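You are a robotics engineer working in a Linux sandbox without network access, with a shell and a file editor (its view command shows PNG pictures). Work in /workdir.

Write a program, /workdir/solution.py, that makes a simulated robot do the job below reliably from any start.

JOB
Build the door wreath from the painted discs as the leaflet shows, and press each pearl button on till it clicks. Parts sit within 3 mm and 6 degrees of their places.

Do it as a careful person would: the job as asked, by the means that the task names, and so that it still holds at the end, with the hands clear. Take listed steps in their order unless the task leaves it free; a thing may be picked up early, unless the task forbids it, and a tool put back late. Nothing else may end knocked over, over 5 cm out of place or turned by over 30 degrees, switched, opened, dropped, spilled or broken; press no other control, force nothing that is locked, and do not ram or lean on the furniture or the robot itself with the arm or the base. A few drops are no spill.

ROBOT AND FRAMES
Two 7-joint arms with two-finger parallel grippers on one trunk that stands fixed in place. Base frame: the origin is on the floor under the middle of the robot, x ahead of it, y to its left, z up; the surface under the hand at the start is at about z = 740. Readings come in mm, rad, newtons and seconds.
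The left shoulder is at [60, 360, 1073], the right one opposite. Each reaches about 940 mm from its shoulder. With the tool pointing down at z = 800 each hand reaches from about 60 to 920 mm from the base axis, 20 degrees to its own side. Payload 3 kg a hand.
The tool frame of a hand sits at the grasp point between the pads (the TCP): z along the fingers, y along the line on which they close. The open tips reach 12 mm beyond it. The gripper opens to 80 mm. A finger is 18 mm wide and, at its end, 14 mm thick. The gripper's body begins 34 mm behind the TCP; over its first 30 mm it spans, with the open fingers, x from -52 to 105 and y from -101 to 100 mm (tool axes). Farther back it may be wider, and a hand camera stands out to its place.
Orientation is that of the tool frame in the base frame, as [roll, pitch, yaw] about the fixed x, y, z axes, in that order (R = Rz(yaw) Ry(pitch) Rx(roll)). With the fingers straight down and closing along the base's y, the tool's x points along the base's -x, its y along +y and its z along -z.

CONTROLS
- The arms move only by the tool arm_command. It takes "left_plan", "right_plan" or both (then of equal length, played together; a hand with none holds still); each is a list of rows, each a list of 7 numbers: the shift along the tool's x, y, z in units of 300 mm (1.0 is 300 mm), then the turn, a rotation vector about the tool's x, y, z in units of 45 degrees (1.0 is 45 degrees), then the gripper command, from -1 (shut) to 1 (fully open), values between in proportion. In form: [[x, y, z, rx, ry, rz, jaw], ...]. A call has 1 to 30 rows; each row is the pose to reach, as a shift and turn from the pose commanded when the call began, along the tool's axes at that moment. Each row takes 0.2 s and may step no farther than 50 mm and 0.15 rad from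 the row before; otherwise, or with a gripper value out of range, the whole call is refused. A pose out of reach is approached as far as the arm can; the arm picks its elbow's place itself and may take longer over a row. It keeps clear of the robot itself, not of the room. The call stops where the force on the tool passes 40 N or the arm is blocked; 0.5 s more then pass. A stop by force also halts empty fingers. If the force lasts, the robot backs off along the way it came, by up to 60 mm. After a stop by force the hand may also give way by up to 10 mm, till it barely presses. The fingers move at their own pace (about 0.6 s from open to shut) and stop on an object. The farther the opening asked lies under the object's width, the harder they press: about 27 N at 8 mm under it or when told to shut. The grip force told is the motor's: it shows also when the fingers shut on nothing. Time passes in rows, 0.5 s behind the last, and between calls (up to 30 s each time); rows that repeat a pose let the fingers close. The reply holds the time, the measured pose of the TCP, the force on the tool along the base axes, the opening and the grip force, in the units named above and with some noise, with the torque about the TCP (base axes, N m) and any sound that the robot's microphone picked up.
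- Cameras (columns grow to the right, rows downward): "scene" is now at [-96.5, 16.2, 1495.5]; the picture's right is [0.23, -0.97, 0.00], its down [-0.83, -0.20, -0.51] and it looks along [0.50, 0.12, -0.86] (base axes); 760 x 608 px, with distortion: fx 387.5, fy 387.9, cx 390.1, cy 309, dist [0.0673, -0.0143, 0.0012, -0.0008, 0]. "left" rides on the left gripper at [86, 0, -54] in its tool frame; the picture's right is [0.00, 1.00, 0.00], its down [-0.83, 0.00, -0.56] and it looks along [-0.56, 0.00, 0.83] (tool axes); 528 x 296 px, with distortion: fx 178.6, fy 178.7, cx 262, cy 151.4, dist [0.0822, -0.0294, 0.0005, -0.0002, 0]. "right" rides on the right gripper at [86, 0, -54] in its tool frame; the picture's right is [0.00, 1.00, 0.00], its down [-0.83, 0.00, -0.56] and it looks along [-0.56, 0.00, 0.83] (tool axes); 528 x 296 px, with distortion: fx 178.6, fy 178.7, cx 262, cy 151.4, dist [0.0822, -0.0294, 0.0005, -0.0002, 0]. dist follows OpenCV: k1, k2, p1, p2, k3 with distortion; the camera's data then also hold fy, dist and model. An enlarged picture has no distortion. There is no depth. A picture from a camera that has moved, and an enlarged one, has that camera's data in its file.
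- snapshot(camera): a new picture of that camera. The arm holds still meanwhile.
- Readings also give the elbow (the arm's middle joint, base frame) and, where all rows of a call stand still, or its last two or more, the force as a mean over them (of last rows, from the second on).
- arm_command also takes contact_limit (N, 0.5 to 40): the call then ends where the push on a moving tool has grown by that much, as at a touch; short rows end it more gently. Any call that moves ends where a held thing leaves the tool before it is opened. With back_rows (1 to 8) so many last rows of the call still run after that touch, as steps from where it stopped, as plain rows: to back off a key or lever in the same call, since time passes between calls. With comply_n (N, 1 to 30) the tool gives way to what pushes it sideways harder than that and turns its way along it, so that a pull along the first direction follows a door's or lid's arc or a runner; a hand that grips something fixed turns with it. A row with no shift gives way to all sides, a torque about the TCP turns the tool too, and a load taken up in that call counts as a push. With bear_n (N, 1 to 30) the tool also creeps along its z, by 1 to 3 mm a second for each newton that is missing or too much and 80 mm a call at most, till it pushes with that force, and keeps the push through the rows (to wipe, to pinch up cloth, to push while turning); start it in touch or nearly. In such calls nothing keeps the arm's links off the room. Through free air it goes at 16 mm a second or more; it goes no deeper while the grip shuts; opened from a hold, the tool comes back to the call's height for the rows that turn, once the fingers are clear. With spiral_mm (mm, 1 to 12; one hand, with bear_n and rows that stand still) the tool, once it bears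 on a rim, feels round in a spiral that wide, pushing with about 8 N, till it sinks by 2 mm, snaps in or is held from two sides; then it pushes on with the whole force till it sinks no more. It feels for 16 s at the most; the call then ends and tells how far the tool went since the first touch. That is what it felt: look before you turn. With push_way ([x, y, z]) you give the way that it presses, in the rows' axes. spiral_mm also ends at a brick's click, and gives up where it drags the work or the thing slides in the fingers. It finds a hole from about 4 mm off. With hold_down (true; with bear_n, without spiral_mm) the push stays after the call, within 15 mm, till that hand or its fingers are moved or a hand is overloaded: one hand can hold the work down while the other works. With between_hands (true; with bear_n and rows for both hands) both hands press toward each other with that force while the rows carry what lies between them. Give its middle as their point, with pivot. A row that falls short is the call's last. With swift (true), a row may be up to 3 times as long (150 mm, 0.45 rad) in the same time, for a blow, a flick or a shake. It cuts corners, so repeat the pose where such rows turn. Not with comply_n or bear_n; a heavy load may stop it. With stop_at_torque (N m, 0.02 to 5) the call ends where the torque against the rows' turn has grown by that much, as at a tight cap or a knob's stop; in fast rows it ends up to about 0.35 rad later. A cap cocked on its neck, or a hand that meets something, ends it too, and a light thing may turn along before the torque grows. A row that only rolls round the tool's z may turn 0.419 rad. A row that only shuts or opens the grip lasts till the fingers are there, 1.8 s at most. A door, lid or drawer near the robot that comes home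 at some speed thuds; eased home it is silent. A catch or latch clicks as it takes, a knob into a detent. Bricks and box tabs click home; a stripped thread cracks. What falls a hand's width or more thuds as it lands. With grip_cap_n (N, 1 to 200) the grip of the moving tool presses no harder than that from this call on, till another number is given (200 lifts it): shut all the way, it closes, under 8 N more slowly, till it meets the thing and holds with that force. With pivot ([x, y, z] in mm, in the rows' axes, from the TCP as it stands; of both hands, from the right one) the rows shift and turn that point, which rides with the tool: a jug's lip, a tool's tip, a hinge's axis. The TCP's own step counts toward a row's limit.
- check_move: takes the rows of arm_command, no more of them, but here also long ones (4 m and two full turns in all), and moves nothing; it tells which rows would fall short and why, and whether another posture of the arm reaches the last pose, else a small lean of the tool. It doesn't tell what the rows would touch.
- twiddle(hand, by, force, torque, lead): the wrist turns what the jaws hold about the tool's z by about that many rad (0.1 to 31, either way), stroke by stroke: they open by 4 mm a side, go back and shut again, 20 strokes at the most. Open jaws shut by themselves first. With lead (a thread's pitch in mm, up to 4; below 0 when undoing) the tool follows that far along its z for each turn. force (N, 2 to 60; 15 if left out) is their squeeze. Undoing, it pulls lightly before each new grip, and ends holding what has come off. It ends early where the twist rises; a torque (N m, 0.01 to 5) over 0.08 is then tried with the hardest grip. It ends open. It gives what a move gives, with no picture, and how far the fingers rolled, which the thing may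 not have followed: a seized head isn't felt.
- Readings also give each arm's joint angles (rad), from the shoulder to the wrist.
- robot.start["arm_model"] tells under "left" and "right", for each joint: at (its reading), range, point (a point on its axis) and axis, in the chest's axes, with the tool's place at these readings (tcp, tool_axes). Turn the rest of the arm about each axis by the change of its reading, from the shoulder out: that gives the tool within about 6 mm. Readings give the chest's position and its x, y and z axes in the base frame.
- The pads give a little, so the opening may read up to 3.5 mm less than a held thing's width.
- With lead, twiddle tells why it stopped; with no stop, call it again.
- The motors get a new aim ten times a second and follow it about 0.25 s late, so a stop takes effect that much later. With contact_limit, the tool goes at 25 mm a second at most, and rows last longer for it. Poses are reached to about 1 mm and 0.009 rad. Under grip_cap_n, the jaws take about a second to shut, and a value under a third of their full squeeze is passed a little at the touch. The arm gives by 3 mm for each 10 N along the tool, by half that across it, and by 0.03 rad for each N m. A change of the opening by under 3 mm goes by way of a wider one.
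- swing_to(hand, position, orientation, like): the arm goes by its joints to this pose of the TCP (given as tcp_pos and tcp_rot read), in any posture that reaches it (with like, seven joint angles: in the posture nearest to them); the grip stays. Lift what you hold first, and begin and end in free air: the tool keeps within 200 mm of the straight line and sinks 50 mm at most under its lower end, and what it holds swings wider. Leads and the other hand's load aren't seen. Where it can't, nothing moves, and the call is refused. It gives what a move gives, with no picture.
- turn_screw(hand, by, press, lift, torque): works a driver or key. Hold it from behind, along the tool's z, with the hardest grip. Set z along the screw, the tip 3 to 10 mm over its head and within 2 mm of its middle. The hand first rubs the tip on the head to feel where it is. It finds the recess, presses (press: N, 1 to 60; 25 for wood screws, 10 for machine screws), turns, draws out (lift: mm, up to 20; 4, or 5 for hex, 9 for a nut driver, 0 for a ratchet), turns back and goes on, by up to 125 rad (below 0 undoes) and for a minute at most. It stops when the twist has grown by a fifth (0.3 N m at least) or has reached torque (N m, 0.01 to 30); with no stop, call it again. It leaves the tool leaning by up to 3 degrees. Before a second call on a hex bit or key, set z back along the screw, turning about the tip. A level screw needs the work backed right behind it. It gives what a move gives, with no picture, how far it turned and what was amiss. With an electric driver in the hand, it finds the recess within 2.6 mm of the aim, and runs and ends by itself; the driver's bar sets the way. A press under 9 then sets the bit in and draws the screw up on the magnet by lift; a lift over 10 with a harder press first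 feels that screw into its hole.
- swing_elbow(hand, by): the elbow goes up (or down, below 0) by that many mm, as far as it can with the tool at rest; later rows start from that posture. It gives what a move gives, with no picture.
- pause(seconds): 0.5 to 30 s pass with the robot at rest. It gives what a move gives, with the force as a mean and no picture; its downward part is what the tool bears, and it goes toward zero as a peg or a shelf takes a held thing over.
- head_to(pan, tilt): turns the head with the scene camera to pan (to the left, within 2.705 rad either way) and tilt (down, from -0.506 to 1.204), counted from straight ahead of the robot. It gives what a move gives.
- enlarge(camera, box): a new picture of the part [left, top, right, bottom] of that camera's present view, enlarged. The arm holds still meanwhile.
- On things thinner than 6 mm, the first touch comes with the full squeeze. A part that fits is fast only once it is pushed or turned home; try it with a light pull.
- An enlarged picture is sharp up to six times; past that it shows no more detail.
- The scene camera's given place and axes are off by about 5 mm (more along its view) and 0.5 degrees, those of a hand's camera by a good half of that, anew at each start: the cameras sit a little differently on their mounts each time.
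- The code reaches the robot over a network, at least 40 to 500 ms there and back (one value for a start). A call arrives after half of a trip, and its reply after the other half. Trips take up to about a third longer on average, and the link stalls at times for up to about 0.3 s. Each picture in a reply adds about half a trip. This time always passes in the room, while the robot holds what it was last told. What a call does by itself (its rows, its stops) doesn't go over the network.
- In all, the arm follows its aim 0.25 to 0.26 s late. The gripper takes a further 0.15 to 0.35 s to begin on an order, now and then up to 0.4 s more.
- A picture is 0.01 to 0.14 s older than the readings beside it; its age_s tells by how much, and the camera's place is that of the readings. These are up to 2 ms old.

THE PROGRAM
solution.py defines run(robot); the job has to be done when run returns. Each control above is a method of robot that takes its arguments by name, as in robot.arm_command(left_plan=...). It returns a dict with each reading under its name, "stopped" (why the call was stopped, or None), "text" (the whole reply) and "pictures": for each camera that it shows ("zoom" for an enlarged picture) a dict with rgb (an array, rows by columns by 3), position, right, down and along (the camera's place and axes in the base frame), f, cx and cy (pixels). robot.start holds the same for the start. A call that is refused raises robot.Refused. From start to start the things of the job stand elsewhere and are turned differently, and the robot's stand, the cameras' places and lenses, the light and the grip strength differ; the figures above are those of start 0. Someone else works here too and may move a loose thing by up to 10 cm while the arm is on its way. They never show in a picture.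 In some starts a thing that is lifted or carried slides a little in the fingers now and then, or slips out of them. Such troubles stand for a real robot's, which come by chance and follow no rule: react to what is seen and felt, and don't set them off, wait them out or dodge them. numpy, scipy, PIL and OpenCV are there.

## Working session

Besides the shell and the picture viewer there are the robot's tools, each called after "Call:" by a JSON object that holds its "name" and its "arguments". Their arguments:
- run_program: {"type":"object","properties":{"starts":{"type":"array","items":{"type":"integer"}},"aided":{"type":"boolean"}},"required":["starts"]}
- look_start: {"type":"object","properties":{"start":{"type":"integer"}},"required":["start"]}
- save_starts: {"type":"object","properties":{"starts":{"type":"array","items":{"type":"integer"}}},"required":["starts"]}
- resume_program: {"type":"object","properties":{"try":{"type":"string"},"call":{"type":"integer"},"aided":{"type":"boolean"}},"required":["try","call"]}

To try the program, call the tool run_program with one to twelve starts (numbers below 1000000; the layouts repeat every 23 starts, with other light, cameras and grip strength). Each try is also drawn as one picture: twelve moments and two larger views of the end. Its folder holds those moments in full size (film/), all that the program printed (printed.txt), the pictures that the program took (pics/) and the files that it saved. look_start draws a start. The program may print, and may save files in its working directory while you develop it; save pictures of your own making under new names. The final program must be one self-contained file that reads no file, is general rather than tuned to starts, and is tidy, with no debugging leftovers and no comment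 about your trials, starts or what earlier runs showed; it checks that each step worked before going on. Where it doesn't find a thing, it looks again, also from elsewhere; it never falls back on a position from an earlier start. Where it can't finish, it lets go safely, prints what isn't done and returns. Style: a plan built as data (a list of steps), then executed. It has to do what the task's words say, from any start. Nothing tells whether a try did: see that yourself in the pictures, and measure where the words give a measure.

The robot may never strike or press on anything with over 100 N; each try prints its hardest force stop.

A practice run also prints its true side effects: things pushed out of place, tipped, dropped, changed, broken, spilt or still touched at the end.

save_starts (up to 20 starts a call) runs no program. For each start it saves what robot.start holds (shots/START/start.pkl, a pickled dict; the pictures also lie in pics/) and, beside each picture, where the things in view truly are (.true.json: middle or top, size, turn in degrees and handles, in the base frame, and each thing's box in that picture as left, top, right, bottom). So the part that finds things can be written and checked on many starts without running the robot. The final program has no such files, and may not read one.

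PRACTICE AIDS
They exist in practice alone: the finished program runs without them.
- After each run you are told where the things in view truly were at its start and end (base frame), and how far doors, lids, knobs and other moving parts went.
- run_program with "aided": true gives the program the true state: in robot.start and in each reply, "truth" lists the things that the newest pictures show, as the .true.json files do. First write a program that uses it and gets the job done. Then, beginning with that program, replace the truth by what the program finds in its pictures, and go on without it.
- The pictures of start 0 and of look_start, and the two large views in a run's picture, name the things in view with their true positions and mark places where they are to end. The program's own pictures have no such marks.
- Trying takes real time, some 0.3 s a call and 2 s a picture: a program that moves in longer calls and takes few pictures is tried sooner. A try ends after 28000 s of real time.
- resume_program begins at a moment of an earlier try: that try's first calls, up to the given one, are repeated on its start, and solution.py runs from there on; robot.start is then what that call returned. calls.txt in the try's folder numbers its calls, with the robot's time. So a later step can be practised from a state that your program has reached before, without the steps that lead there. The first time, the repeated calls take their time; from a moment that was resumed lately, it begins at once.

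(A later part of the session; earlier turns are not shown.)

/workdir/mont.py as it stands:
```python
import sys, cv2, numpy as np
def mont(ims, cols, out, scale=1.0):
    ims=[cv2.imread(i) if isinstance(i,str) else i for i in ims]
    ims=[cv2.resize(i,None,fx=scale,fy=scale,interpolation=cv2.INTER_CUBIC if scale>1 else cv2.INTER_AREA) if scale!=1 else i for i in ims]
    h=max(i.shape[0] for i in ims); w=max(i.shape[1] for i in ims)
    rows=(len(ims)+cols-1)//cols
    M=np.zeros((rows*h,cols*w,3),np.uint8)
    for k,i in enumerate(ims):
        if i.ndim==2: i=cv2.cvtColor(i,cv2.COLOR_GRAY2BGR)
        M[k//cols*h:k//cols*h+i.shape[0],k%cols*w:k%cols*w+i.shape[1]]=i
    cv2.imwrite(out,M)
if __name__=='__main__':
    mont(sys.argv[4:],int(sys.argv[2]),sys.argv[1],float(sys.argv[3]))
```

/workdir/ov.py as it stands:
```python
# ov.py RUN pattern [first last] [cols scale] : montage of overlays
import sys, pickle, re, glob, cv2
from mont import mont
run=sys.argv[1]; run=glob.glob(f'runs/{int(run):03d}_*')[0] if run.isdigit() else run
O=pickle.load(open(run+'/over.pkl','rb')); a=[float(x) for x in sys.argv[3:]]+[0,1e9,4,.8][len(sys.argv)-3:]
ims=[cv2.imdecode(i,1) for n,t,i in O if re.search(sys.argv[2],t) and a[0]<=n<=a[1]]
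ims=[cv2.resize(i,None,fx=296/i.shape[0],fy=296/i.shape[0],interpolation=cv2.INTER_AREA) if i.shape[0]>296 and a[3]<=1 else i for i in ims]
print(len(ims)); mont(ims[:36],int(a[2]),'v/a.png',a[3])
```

```bash
cd /workdir; head -150 runs/010_start0/log.txt | cut -c1-230
```

```text
[0 0s] survey 
[5 6s]    find_ring  [460.8 202.1 740. ] yaw 0.2 fit 0.80
[7 8s]    fixture  [459.2 196.8 740. ] yaw 0.2 fit 0.80
[10 11s]    fixture  [459.1 196.9 740. ] yaw 0.2 fit 0.79
[10 11s]    fixture  [651.8 201.7 740. ] yaw 0.2 fit 0.66
[11 11s]    find_ring  [459.6 203.7 740. ] yaw 0.3 fit 0.80
[14 11s]    fixture  [466.6 515.2 740. ] yaw 0.3 fit 0.72
[14 11s]    fixture  [ 468.4 -115.7  740. ] yaw 0.2 fit 0.70
[15 11s]    sightings red disc scene 1 [466.5 449.6 756.2] tilt 1 fit 0.91 TRUE pink flower disc err [10.5  9.6  0.2] tilt 0
[16 11s]    sightings red disc scene 1 [569.1 580.2 756.6] tilt 1 fit 0.88 TRUE red flower disc err [10.1 10.2  0.6] tilt 0
[17 11s]    sightings red disc scene 1 [362.9 579.  756.2] tilt 0 fit 0.84 TRUE violet flower disc err [9.9 9.  0.2] tilt 0
[18 11s]    sightings red disc scene 1 [827.6 777.5 753.5] tilt 8 fit 0.21 true?
[18 11s]    hue 0.35 0.16 cast -0.02 -0.02 TRUE pink flower disc err [10.6  9.7  0.2] tilt 0
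[18 11s]    hue 0.98 -0.13 cast -0.02 -0.02 TRUE red flower disc err [10.9 10.8  0.2] tilt 0
[18 11s]    hue 0.22 0.41 cast -0.02 -0.02 TRUE violet flower disc err [10.   9.1  0.2] tilt 0
[19 11s]    sightings white disc scene 1 [468.2 -50.3 755.8] tilt 0 fit 0.92 TRUE blue flower disc err [12.2  9.7 -0.2] tilt 0
[19 11s]    hue -0.36 0.24 cast -0.02 -0.03 TRUE blue flower disc err [12.   9.8  0.2] tilt 0
[20 11s]    sightings white disc scene 1 [ 571.7 -179.7  755.9] tilt 0 fit 0.91 TRUE white flower disc err [12.7 10.3 -0.1] tilt 0
[21 11s]    sightings white disc scene 1 [ 365.5 -180.5  755.5] tilt 0 fit 0.89 TRUE yellow flower disc err [12.5  9.5 -0.5] tilt 0
[21 11s]    hue -0.01 -0.04 cast -0.02 -0.02 TRUE white flower disc err [12.5 10.4  0.2] tilt 0
[21 11s]    hue 0.12 -0.77 cast -0.02 -0.02 TRUE yellow flower disc err [12.1  9.7  0.2] tilt 0
[23 19s]    calibrate pink disc [458.4 436.7 745.4] yaw -0.7 fit 0.92
[25 23s]    calibrate pink disc [459.6 440.8 746.1] yaw -0.4 fit 0.89
[28 29s]    calibrate pink disc [453.9 436.6 746.2] yaw -0.3 fit 0.90
[30 32s]    calibrate pink disc [451.7 440.  746. ] yaw -0.6 fit 0.88
[32 35s]    calibrate pink disc [454.2 435.9 745.3] yaw -0.8 fit 0.89
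[34 37s]    calibrate pink disc [453.1 438.4 745.6] yaw -2.0 fit 0.90
[34 37s]    calibrate left [ 3.2  1.7 -2.5] [0.4 0.1 0.4] TRUE pink flower disc err [ 0.1 -0.3 -0.7] tilt 0 (0.7 cpu)
[37 43s]    calibrate yellow disc [ 352.8 -191.7  746.5] yaw -1.6 fit 0.93
[53 63s]    calibrate yellow disc [ 352.1 -192.1  748.3] yaw -1.8 fit 0.86
[65 76s]    calibrate yellow disc [ 349.9 -190.   748.8] yaw -1.6 fit 0.89
[67 77s]    calibrate yellow disc [ 349.3 -189.4  748.5] yaw -3.2 fit 0.84
[72 85s]    calibrate yellow disc [ 353.  -191.4  745.9] yaw -3.4 fit 0.83
[77 92s]    calibrate yellow disc [ 355.  -190.5  747.5] yaw -3.9 fit 0.86
[77 92s]    calibrate right [ 0.8 -1.  -2.2] [ 0.2  0.2 -0. ] TRUE yellow flower disc err [-0.5  0.8 -0.3] tilt 0 (2.4 cpu)
[77 92s]    calibrate  [12.7  9.1  0. ] yaw 0.2 fit 0.75
[79 96s]    fixture  [447.7 187.  740. ] yaw -0.0 fit 0.80
[79 96s]    fixture  [639.2 191.1 740. ] yaw -0.0 fit 0.67
[80 96s]    find_ring  [447.5 193.9 740. ] yaw -0.0 fit 0.79
[83 96s]    fixture  [455.3 504.9 740. ] yaw 0.1 fit 0.56
[83 96s]    fixture  [ 455.5 -125.2  740. ] yaw -0.0 fit 0.69
[84 96s]    sightings red disc scene 1 [456.1 439.5 755.2] tilt 0 fit 0.91 TRUE pink flower disc err [ 0.1 -0.5 -0.8] tilt 0
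[85 96s]    sightings red disc scene 1 [559.1 569.3 755.4] tilt 0 fit 0.88 TRUE red flower disc err [ 0.1 -0.7 -0.6] tilt 0
[86 96s]    sightings red disc scene 1 [352.7 568.7 755.7] tilt 0 fit 0.58 TRUE violet flower disc err [-0.3 -1.3 -0.3] tilt 0
[86 96s]    hue 0.34 0.16 cast -0.02 -0.02 TRUE pink flower disc err [-0.6 -1.1  0.2] tilt 0
[86 96s]    hue 0.98 -0.13 cast -0.02 -0.02 TRUE red flower disc err [-0.6 -1.3  0.2] tilt 0
[86 96s]    hue 0.01 0.03 cast -0.02 -0.02 TRUE violet flower disc err [-0.5 -1.6  0.2] tilt 0
[87 96s]    sightings bow scene 1 [573.5 439.2 757.9] tilt 0 fit 0.77 TRUE wooden bow err [ 7.5 -0.8 -0.1] tilt 0
[88 96s]    sightings short spacer scene 1 [427.6 726.7 745.8] tilt 1 fit 0.72 TRUE short spacer err [-0.4 -2.3 -0.2] tilt 0
[89 96s]    sightings short spacer scene 1 [605.8 345.4 745.8] tilt 0 fit 0.79 TRUE short spacer err [-0.2 -0.6 -0.2] tilt 0
[90 96s]    sightings short spacer scene 1 [306.1 426.6 761.6] tilt 68 fit 0.30 TRUE short spacer err [-2.9 -4.4  6.6] tilt 0
[91 96s]    sightings short spacer scene 1 [320.  427.6 760.1] tilt 91 fit 0.30 TRUE short spacer err [11.  -3.4  5.1] tilt 0
[92 96s]    sightings pearl button scene 1 [265.1 305.  750.8] tilt 29 fit 0.74 true?
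[93 96s]    sightings pearl button scene 1 [354.5 709.4 750.5] tilt 17 fit 0.70 true?
[94 96s]    sightings pearl button scene 1 [570.8 705.9 750.7] tilt 27 fit 0.64 TRUE pearl button err [-2.2 -3.1  2.7] tilt 0
[95 96s]    sightings violet disc scene 1 [455.8 -59.8 755.4] tilt 0 fit 0.92 TRUE blue flower disc err [-0.2  0.2 -0.6] tilt 0
[95 96s]    hue -0.35 0.24 cast -0.02 -0.03 TRUE blue flower disc err [-0.7  0.3  0.2] tilt 0
[96 96s]    sightings butterfly scene 1 [573.  -59.8 758.1] tilt 0 fit 0.79 TRUE wooden butterfly err [-4.   0.2  0.1] tilt 0
[97 96s]    sightings tall spacer scene 1 [348.1  24.8 750.8] tilt 92 fit 0.68 TRUE tall spacer err [-0.9 -0.2  0.8] tilt 90
[98 96s]    sightings pearl button scene 1 [308.7 -58.6 748.1] tilt 12 fit 0.74 TRUE pearl button err [ 4.7 -0.6 -8.9] tilt 0
[99 96s]    sightings pearl button scene 1 [274.9  18.2 750.7] tilt 23 fit 0.77 true?
[100 96s]    sightings violet disc scene 1 [ 558.7 -189.8  755.7] tilt 0 fit 0.91 TRUE white flower disc err [-0.3  0.2 -0.3] tilt 0
[101 96s]    sightings violet disc scene 1 [ 352.5 -189.5  755.4] tilt 0 fit 0.89 TRUE yellow flower disc err [-0.5  0.5 -0.6] tilt 0
[101 96s]    hue -0.01 -0.03 cast -0.02 -0.02 TRUE white flower disc err [-0.6  0.3  0.2] tilt 0
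[101 96s]    hue 0.12 -0.77 cast -0.02 -0.02 TRUE yellow flower disc err [-0.9  0.7  0.2] tilt 0
[102 96s]    sightings tall spacer scene 1 [ 335.3 -336.   753.8] tilt 1 fit 0.86 TRUE tall spacer err [-0.7  1.  -0.2] tilt 0
[103 96s]    sightings tall spacer scene 1 [ 455.7 -192.6  762.9] tilt 1 fit 0.86 TRUE tall spacer err [-0.3  0.4 -0.1] tilt 0
[104 96s]    sightings tall spacer scene 1 [491.3  69.6 771.6] tilt 42 fit 0.31 true?
[105 96s]    sightings pearl button scene 1 [ 391.5 -332.7  751.1] tilt 39 fit 0.72 true?
[106 96s]    sightings pearl button scene 1 [ 554.5 -239.8  750.6] tilt 20 fit 0.36 true?
[107 96s]    sightings pearl button scene 1 [ 575.9 -157.1  760. ] tilt 29 fit 0.40 true?
[110 112s]    sightings short spacer left 1 [309.5 431.6 754.9] tilt 1 fit 0.80 TRUE short spacer err [ 0.5  0.6 -0.1] tilt 0
[111 112s]    sightings pearl button left 1 [580.1 649.3 751.7] tilt 67 fit 0.41 true?
[112 112s]    sightings pearl button left 1 [512.1 632.2 762.4] tilt 43 fit 0.40 true?
[115 116s]    sightings pearl button left 1 [341.7 625.9 751.1] tilt 60 fit 0.25 true?
[116 116s]    sightings pearl button left 1 [509.1 477.4 759.1] tilt 85 fit 0.28 true?
[117 116s]    sightings pearl button left 1 [494.6 382.6 748. ] tilt 10 fit 0.39 true?
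[120 119s]    sightings violet disc left 1 [ 559.2 -190.8  754.4] tilt 0 fit 0.90 TRUE white flower disc err [ 0.2 -0.8 -1.6] tilt 0
[120 119s]    hue -0.01 -0.03 cast 0.02 -0.04 TRUE white flower disc err [-0.6  0.9  0.2] tilt 0
[121 119s]    sightings tall spacer left 1 [318.2 186.6 764.5] tilt 101 fit 0.33 true?
[122 119s]    sightings pearl button left 1 [416.   -2.9 750.6] tilt 17 fit 0.42 true?
[123 119s]    sightings pearl button left 1 [ 514.5 -253.1  761.2] tilt 42 fit 0.33 true?
[127 126s]    sightings violet disc right 1 [ 558.3 -189.3  756. ] tilt 0 fit 0.92 TRUE white flower disc err [-0.7  0.7  0. ] tilt 0
[127 126s]    hue -0.03 -0.03 cast -0.00 -0.04 TRUE white flower disc err [-0.8  0.7  0.2] tilt 0
[128 126s]    sightings pearl button right 1 [ 495.6 -222.2  761.3] tilt 44 fit 0.35 true?
[132 131s]    sightings pearl button left 1 [521.1 629.  758.8] tilt 80 fit 0.40 true?
[133 131s]    sightings pearl button left 1 [611.7 616.4 761.7] tilt 23 fit 0.38 true?
[136 135s]    sightings bow left 1 [655.1 289.4 758.6] tilt 11 fit 0.34 true?
[139 142s] >>> picture 2, short spacer at 150 degrees from the hanger: the left hand did not arrive: the arm fell short
[139 142s] survey 
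[140 142s]    fixture  [447.7 187.1 740. ] yaw -0.0 fit 0.79
[140 142s]    fixture  [639.1 191.1 740. ] yaw -0.0 fit 0.67
[141 142s]    find_ring  [447.6 193.9 740. ] yaw -0.0 fit 0.79
[144 142s]    fixture  [455.3 504.9 740. ] yaw 0.1 fit 0.60
[144 142s]    fixture  [ 455.5 -125.2  740. ] yaw -0.0 fit 0.69
[145 142s]    sightings red disc scene 1 [456.1 439.5 755.2] tilt 0 fit 0.91 TRUE pink flower disc err [ 0.1 -0.5 -0.8] tilt 0
[146 142s]    sightings red disc scene 1 [559.1 569.3 755.4] tilt 0 fit 0.88 TRUE red flower disc err [ 0.1 -0.7 -0.6] tilt 0
[147 142s]    sightings red disc scene 1 [353.1 569.1 755.1] tilt 0 fit 0.81 TRUE violet flower disc err [ 0.1 -0.9 -0.9] tilt 0
[148 142s]    sightings red disc scene 1 [823.9 768.1 753.5] tilt 6 fit 0.22 true?
[148 142s]    hue 0.35 0.16 cast -0.02 -0.02 TRUE pink flower disc err [-0.6 -1.1  0.2] tilt 0
[148 142s]    hue 0.98 -0.13 cast -0.02 -0.02 TRUE red flower disc err [-0.6 -1.3  0.2] tilt 0
[148 142s]    hue 0.22 0.41 cast -0.02 -0.02 TRUE violet flower disc err [-0.5 -1.7  0.2] tilt 0
[149 142s]    sightings bow scene 1 [573.5 439.2 757.9] tilt 0 fit 0.77 TRUE wooden bow err [ 7.5 -0.8 -0.1] tilt 0
[150 142s]    sightings short spacer scene 1 [313.7 435.  746. ] tilt 1 fit 0.80 TRUE short spacer err [ 4.7  4.  -9. ] tilt 0
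[151 142s]    sightings short spacer scene 1 [427.6 726.7 745.8] tilt 1 fit 0.72 TRUE short spacer err [-0.4 -2.3 -0.2] tilt 0
[152 142s]    sightings short spacer scene 1 [605.8 345.4 745.8] tilt 1 fit 0.79 TRUE short spacer err [-0.2 -0.6 -0.2] tilt 0
[153 142s]    sightings pearl button scene 1 [265.  305.  750.9] tilt 29 fit 0.74 true?
[154 142s]    sightings pearl button scene 1 [356.  711.5 748. ] tilt 3 fit 0.68 true?
[155 142s]    sightings pearl button scene 1 [570.1 705.2 752. ] tilt 43 fit 0.65 TRUE pearl button err [-2.9 -3.8  4. ] tilt 0
[156 142s]    sightings white disc scene 1 [455.8 -59.8 755.4] tilt 0 fit 0.92 TRUE blue flower disc err [-0.2  0.2 -0.6] tilt 0
[156 142s]    hue -0.36 0.24 cast -0.02 -0.03 TRUE blue flower disc err [-0.7  0.3  0.2] tilt 0
[157 142s]    sightings butterfly scene 1 [573.  -59.8 758.1] tilt 0 fit 0.79 TRUE wooden butterfly err [-4.   0.2  0.1] tilt 0
[158 142s]    sightings tall spacer scene 1 [348.   24.7 751. ] tilt 91 fit 0.67 TRUE tall spacer err [-1.  -0.3  1. ] tilt 90
[159 142s]    sightings pearl button scene 1 [307.4 -58.3 750.5] tilt 15 fit 0.75 TRUE pearl button err [ 3.4 -0.3 -6.5] tilt 0
[160 142s]    sightings pearl button scene 1 [274.9  18.3 750.7] tilt 23 fit 0.78 true?
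[161 142s]    sightings white disc scene 1 [ 558.7 -189.8  755.7] tilt 0 fit 0.91 TRUE white flower disc err [-0.3  0.2 -0.3] tilt 0
[162 142s]    sightings white disc scene 1 [ 352.7 -189.5  755.2] tilt 0 fit 0.89 TRUE yellow flower disc err [-0.3  0.5 -0.8] tilt 0
[162 142s]    hue -0.01 -0.03 cast -0.02 -0.02 TRUE white flower disc err [-0.7  0.3  0.2] tilt 0
[162 142s]    hue 0.12 -0.76 cast -0.02 -0.02 TRUE yellow flower disc err [-0.9  0.7  0.2] tilt 0
[163 142s]    sightings tall spacer scene 1 [ 335.3 -336.   753.7] tilt 1 fit 0.86 TRUE tall spacer err [-0.7  1.  -0.3] tilt 0
[164 142s]    sightings tall spacer scene 1 [ 455.7 -192.6  762.9] tilt 1 fit 0.87 TRUE tall spacer err [-0.3  0.4 -0.1] tilt 0
[165 142s]    sightings tall spacer scene 1 [495.   69.8 770.7] tilt 21 fit 0.33 true?
[166 142s]    sightings tall spacer scene 1 [ 326.2 -331.6  757.7] tilt 39 fit 0.39 TRUE tall spacer err [-9.8  5.4  3.7] tilt 0
[167 142s]    sightings pearl button scene 1 [ 391.  -332.3  751.8] tilt 39 fit 0.73 true?
[168 142s]    sightings pearl button scene 1 [420.3  -1.9 748.9] tilt 89 fit 0.39 true?
[168 142s]    survey missing [] (7.8 cpu)
[168 142s]    choose short spacer at [605.7 345.3 746. ] tilt 0: left direct True cost 11.7 width 21.8 play 2.5 tool [607.  344.6 756.7 -30.   -7.  -12.1] (0.3 cpu)
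[170 159s]    measure short spacer left 1 [606.9 345.5 745.1] tilt 0 fit 0.75 TRUE short spacer err [ 0.9 -0.5 -0.9] tilt 0
[170 159s]    choose short spacer at [606.3 345.2 746. ] tilt 0: left direct True cost 11.7 width 21.8 play 2.5 tool [607.6 344.5 756.7 -30.   -7.  -12.1] (0.2 cpu)
[172 162s]    confirm short spacer moved [-0.4  0.5 -0. ] turn 0.0 fit 0.72
[177 168s]    touch left -0.3 off [ 0.4  0.1 -0.3] limit 6 force [-0.4, 0.1, -0.2] (0.0 cpu)
[180 172s]    pick width 20.9 held [4.4 0.  9.8] lean 14 (0.1 cpu)
[185 180s]    check_peg  moved [ 0.6 -0.4 -0. ] turn 0.0 fit 0.78
[186 180s]    check_grip short spacer was [4.4 0.  9.8] moved [-2.9  0.3  1.5] turned [-0.   0.5  0. ] fit 0.78 w 20.9
[186 180s] slide_on left [ 363.7  243.9  771.1 -119.5  -12.6    7.3]
[192 188s]    touch left 0.3 off [0.5 0.3 0.3] limit 4 force [-0.2, 0.1, -0.8] (0.0 cpu)
[195 191s]    check_seat short spacer moved [ 1.   0.9 -0.5] turn 0.3 fit 0.54
[195 191s] >>> done: picture 2, short spacer at 150 degrees from the hanger
[195 191s]    choose short spacer at [313.7 435.  746. ] tilt 0: None (0.1 cpu)
[195 191s]    choose short spacer at [427.4 726.5 746. ] tilt 0: left direct True cost 5.0 width 21.8 play 5.5 tool [427.4 726.5 754.   90.    0.    0. ] (0.4 cpu)
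[198 199s]    measure short spacer left 1 [428.5 728.6 745. ] tilt 0 fit 0.76 TRUE short spacer err [ 0.5 -0.4 -1. ] tilt 0
[198 199s]    choose short spacer at [428.2 727.5 746. ] tilt 0: left direct True cost 2.6 width 21.8 play 5.5 tool [428.2 727.5 754.   90.    0.    0. ] (0.3 cpu)
[200 202s]    confirm short spacer moved [-0.   0.3 -0. ] turn 0.0 fit 0.72
[205 207s]    touch left -0.9 off [-0.1 -0.2 -0.9] limit 6 force [-0.3, 0.4, 0.0] (0.0 cpu)
[208 211s]    pick width 21.1 held [-0.2  0.   7.1] lean 0 (0.1 cpu)
[210 217s]    check_peg  moved [ 1.6  0.  -0. ] turn 0.0 fit 0.80
[211 217s]    check_grip short spacer was [-0.2  0.   7.1] moved [-4.7 -0.6  2.6] turned [-0. -2. -0.] fit 0.58 w 21.1
[211 217s] slide_on left [530.4 241.  769.7  27.   -0.8   1.9]
[217 223s]    touch left 31.8 off [ 0.7  0.7 31.8] limit 4 force [-0.2, 0.4, 1.0] (0.0 cpu)
[218 224s]    touch left 31.7 off [ 0.8  0.3 31.7] limit 6 force [-0.3, -0.6, 0.1] (0.0 cpu)
```

View /workdir/runs/010_start0/film.png

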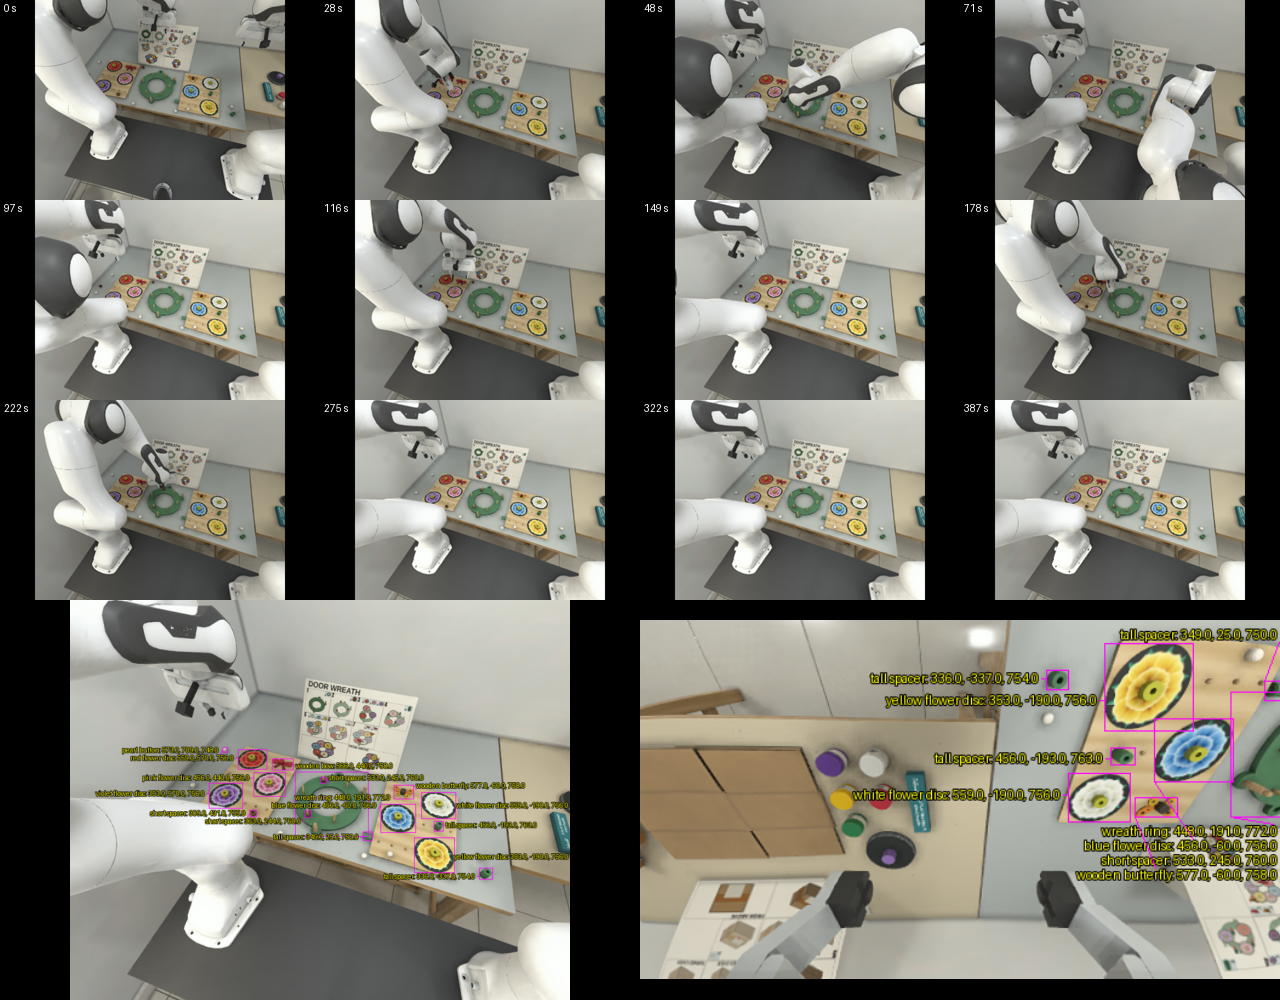

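```bash
cd /workdir; sed -n 150,200p runs/010_start0/log.txt | cut -c1-230; python3 ov.py 10 'check|measure|confirm' 160 240 4 0.9
```

```text
[218 224s]    touch left 31.7 off [ 0.8  0.3 31.7] limit 6 force [-0.3, -0.6, 0.1] (0.0 cpu)
[224 231s]    check_peg  moved [-0.3 -0.1 -0. ] turn 0.0 fit 0.83
[225 231s]    check_grip short spacer was [-4.9 -0.6  9.7] moved [ 1.7  0.3 -1.1] turned [ 0.1  1.6 -0. ] fit 0.77 w 21.1
[225 231s] slide_on left [531.8 244.3 768.4 -33.    0.4   0.3]
[231 238s]    touch left 31.3 off [ 0.4 -0.2 31.3] limit 4 force [-1.5, -0.2, -0.8] (0.0 cpu)
[232 240s]    touch left 0.6 off [0.1 0.9 0.6] limit 6 force [0.5, -0.5, 0.1] (0.0 cpu)
[235 243s]    check_seat short spacer moved [-0.   1.4 -1.4] turn 0.4 fit 0.55
[235 243s] >>> done: picture 2, short spacer at 30 degrees from the hanger
[235 243s]    choose short spacer at [313.7 435.  746. ] tilt 0: None (0.1 cpu)
[235 243s] >>> picture 2, short spacer at -90 degrees from the hanger: no short spacer can be gripped
[235 243s] survey 
[237 246s]    fixture  [447.7 187.  740. ] yaw -0.0 fit 0.79
[237 246s]    fixture  [638.9 191.  740. ] yaw -0.1 fit 0.66
[238 246s]    find_ring  [447.7 195.6 740. ] yaw -0.0 fit 0.78
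[241 246s]    fixture  [455.4 504.9 740. ] yaw 0.0 fit 0.62
[241 246s]    fixture  [ 455.5 -125.2  740. ] yaw -0.0 fit 0.69
[242 246s]    sightings red disc scene 1 [456.1 439.5 755.2] tilt 0 fit 0.91 TRUE pink flower disc err [ 0.1 -0.5 -0.8] tilt 0
[243 246s]    sightings red disc scene 1 [559.1 569.3 755.4] tilt 0 fit 0.88 TRUE red flower disc err [ 0.1 -0.7 -0.6] tilt 0
[244 246s]    sightings red disc scene 1 [353.1 569.1 755.1] tilt 0 fit 0.81 TRUE violet flower disc err [ 0.1 -0.9 -0.9] tilt 0
[244 246s]    hue 0.35 0.16 cast -0.02 -0.02 TRUE pink flower disc err [-0.6 -1.1  0.2] tilt 0
[244 246s]    hue 0.98 -0.13 cast -0.02 -0.02 TRUE red flower disc err [-0.6 -1.3  0.2] tilt 0
[244 246s]    hue 0.22 0.41 cast -0.02 -0.02 TRUE violet flower disc err [-0.5 -1.7  0.2] tilt 0
[245 246s]    sightings bow scene 1 [573.5 439.2 757.9] tilt 0 fit 0.77 TRUE wooden bow err [ 7.5 -0.8 -0.1] tilt 0
[246 246s]    sightings short spacer scene 1 [313.7 435.  746. ] tilt 1 fit 0.81 TRUE short spacer err [ 4.7  4.  -9. ] tilt 0
[247 246s]    sightings pearl button scene 1 [265.1 305.1 750.8] tilt 29 fit 0.72 true?
[248 246s]    sightings pearl button scene 1 [354.5 709.3 750.4] tilt 11 fit 0.69 true?
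[249 246s]    sightings pearl button scene 1 [570.7 705.9 750.8] tilt 30 fit 0.66 TRUE pearl button err [-2.3 -3.1  2.8] tilt 0
[250 246s]    sightings white disc scene 1 [455.8 -59.8 755.4] tilt 0 fit 0.92 TRUE blue flower disc err [-0.2  0.2 -0.6] tilt 0
[250 246s]    hue -0.35 0.24 cast -0.02 -0.03 TRUE blue flower disc err [-0.8  0.3  0.2] tilt 0
[251 246s]    sightings butterfly scene 1 [573.1 -59.8 758.1] tilt 0 fit 0.79 TRUE wooden butterfly err [-3.9  0.2  0.1] tilt 0
[252 246s]    sightings tall spacer scene 1 [348.1  24.7 750.8] tilt 92 fit 0.65 TRUE tall spacer err [-0.9 -0.3  0.8] tilt 90
[253 246s]    sightings pearl button scene 1 [305.7 -58.  752. ] tilt 42 fit 0.74 TRUE pearl button err [ 1.7  0.  -5. ] tilt 0
[254 246s]    sightings pearl button scene 1 [274.9  18.2 750.7] tilt 23 fit 0.78 true?
[255 246s]    sightings white disc scene 1 [ 558.7 -189.8  755.7] tilt 0 fit 0.91 TRUE white flower disc err [-0.3  0.2 -0.3] tilt 0
[256 246s]    sightings white disc scene 1 [ 352.7 -189.5  755.2] tilt 0 fit 0.89 TRUE yellow flower disc err [-0.3  0.5 -0.8] tilt 0
[256 246s]    hue -0.01 -0.03 cast -0.02 -0.02 TRUE white flower disc err [-0.7  0.3  0.2] tilt 0
[256 246s]    hue 0.12 -0.76 cast -0.02 -0.02 TRUE yellow flower disc err [-0.9  0.7  0.2] tilt 0
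[257 246s]    sightings tall spacer scene 1 [ 335.3 -336.   753.7] tilt 1 fit 0.86 TRUE tall spacer err [-0.7  1.  -0.3] tilt 0
[258 246s]    sightings tall spacer scene 1 [ 455.7 -192.6  762.9] tilt 1 fit 0.87 TRUE tall spacer err [-0.3  0.4 -0.1] tilt 0
[259 246s]    sightings tall spacer scene 1 [ 326.5 -330.9  757.7] tilt 38 fit 0.43 TRUE tall spacer err [-9.5  6.1  3.7] tilt 0
[260 246s]    sightings pearl button scene 1 [ 391.  -332.3  751.8] tilt 39 fit 0.70 true?
[261 246s]    sightings pearl button scene 1 [417.2  -1.9 748.9] tilt 89 fit 0.40 true?
[261 246s]    survey missing [] (8.0 cpu)
[261 246s]    choose short spacer at [313.7 435.  746. ] tilt 0: None (0.1 cpu)
[261 246s] >>> picture 2, short spacer at -90 degrees from the hanger: no short spacer can be gripped
[261 246s] survey 
[262 246s]    fixture  [447.7 187.  740. ] yaw -0.0 fit 0.79
[262 246s]    fixture  [639. 191. 740.] yaw -0.0 fit 0.67
[263 246s]    find_ring  [447.7 195.6 740. ] yaw -0.0 fit 0.78
[266 246s]    fixture  [455.4 504.9 740. ] yaw 0.0 fit 0.61
[266 246s]    fixture  [ 455.5 -125.2  740. ] yaw -0.0 fit 0.69
12
```

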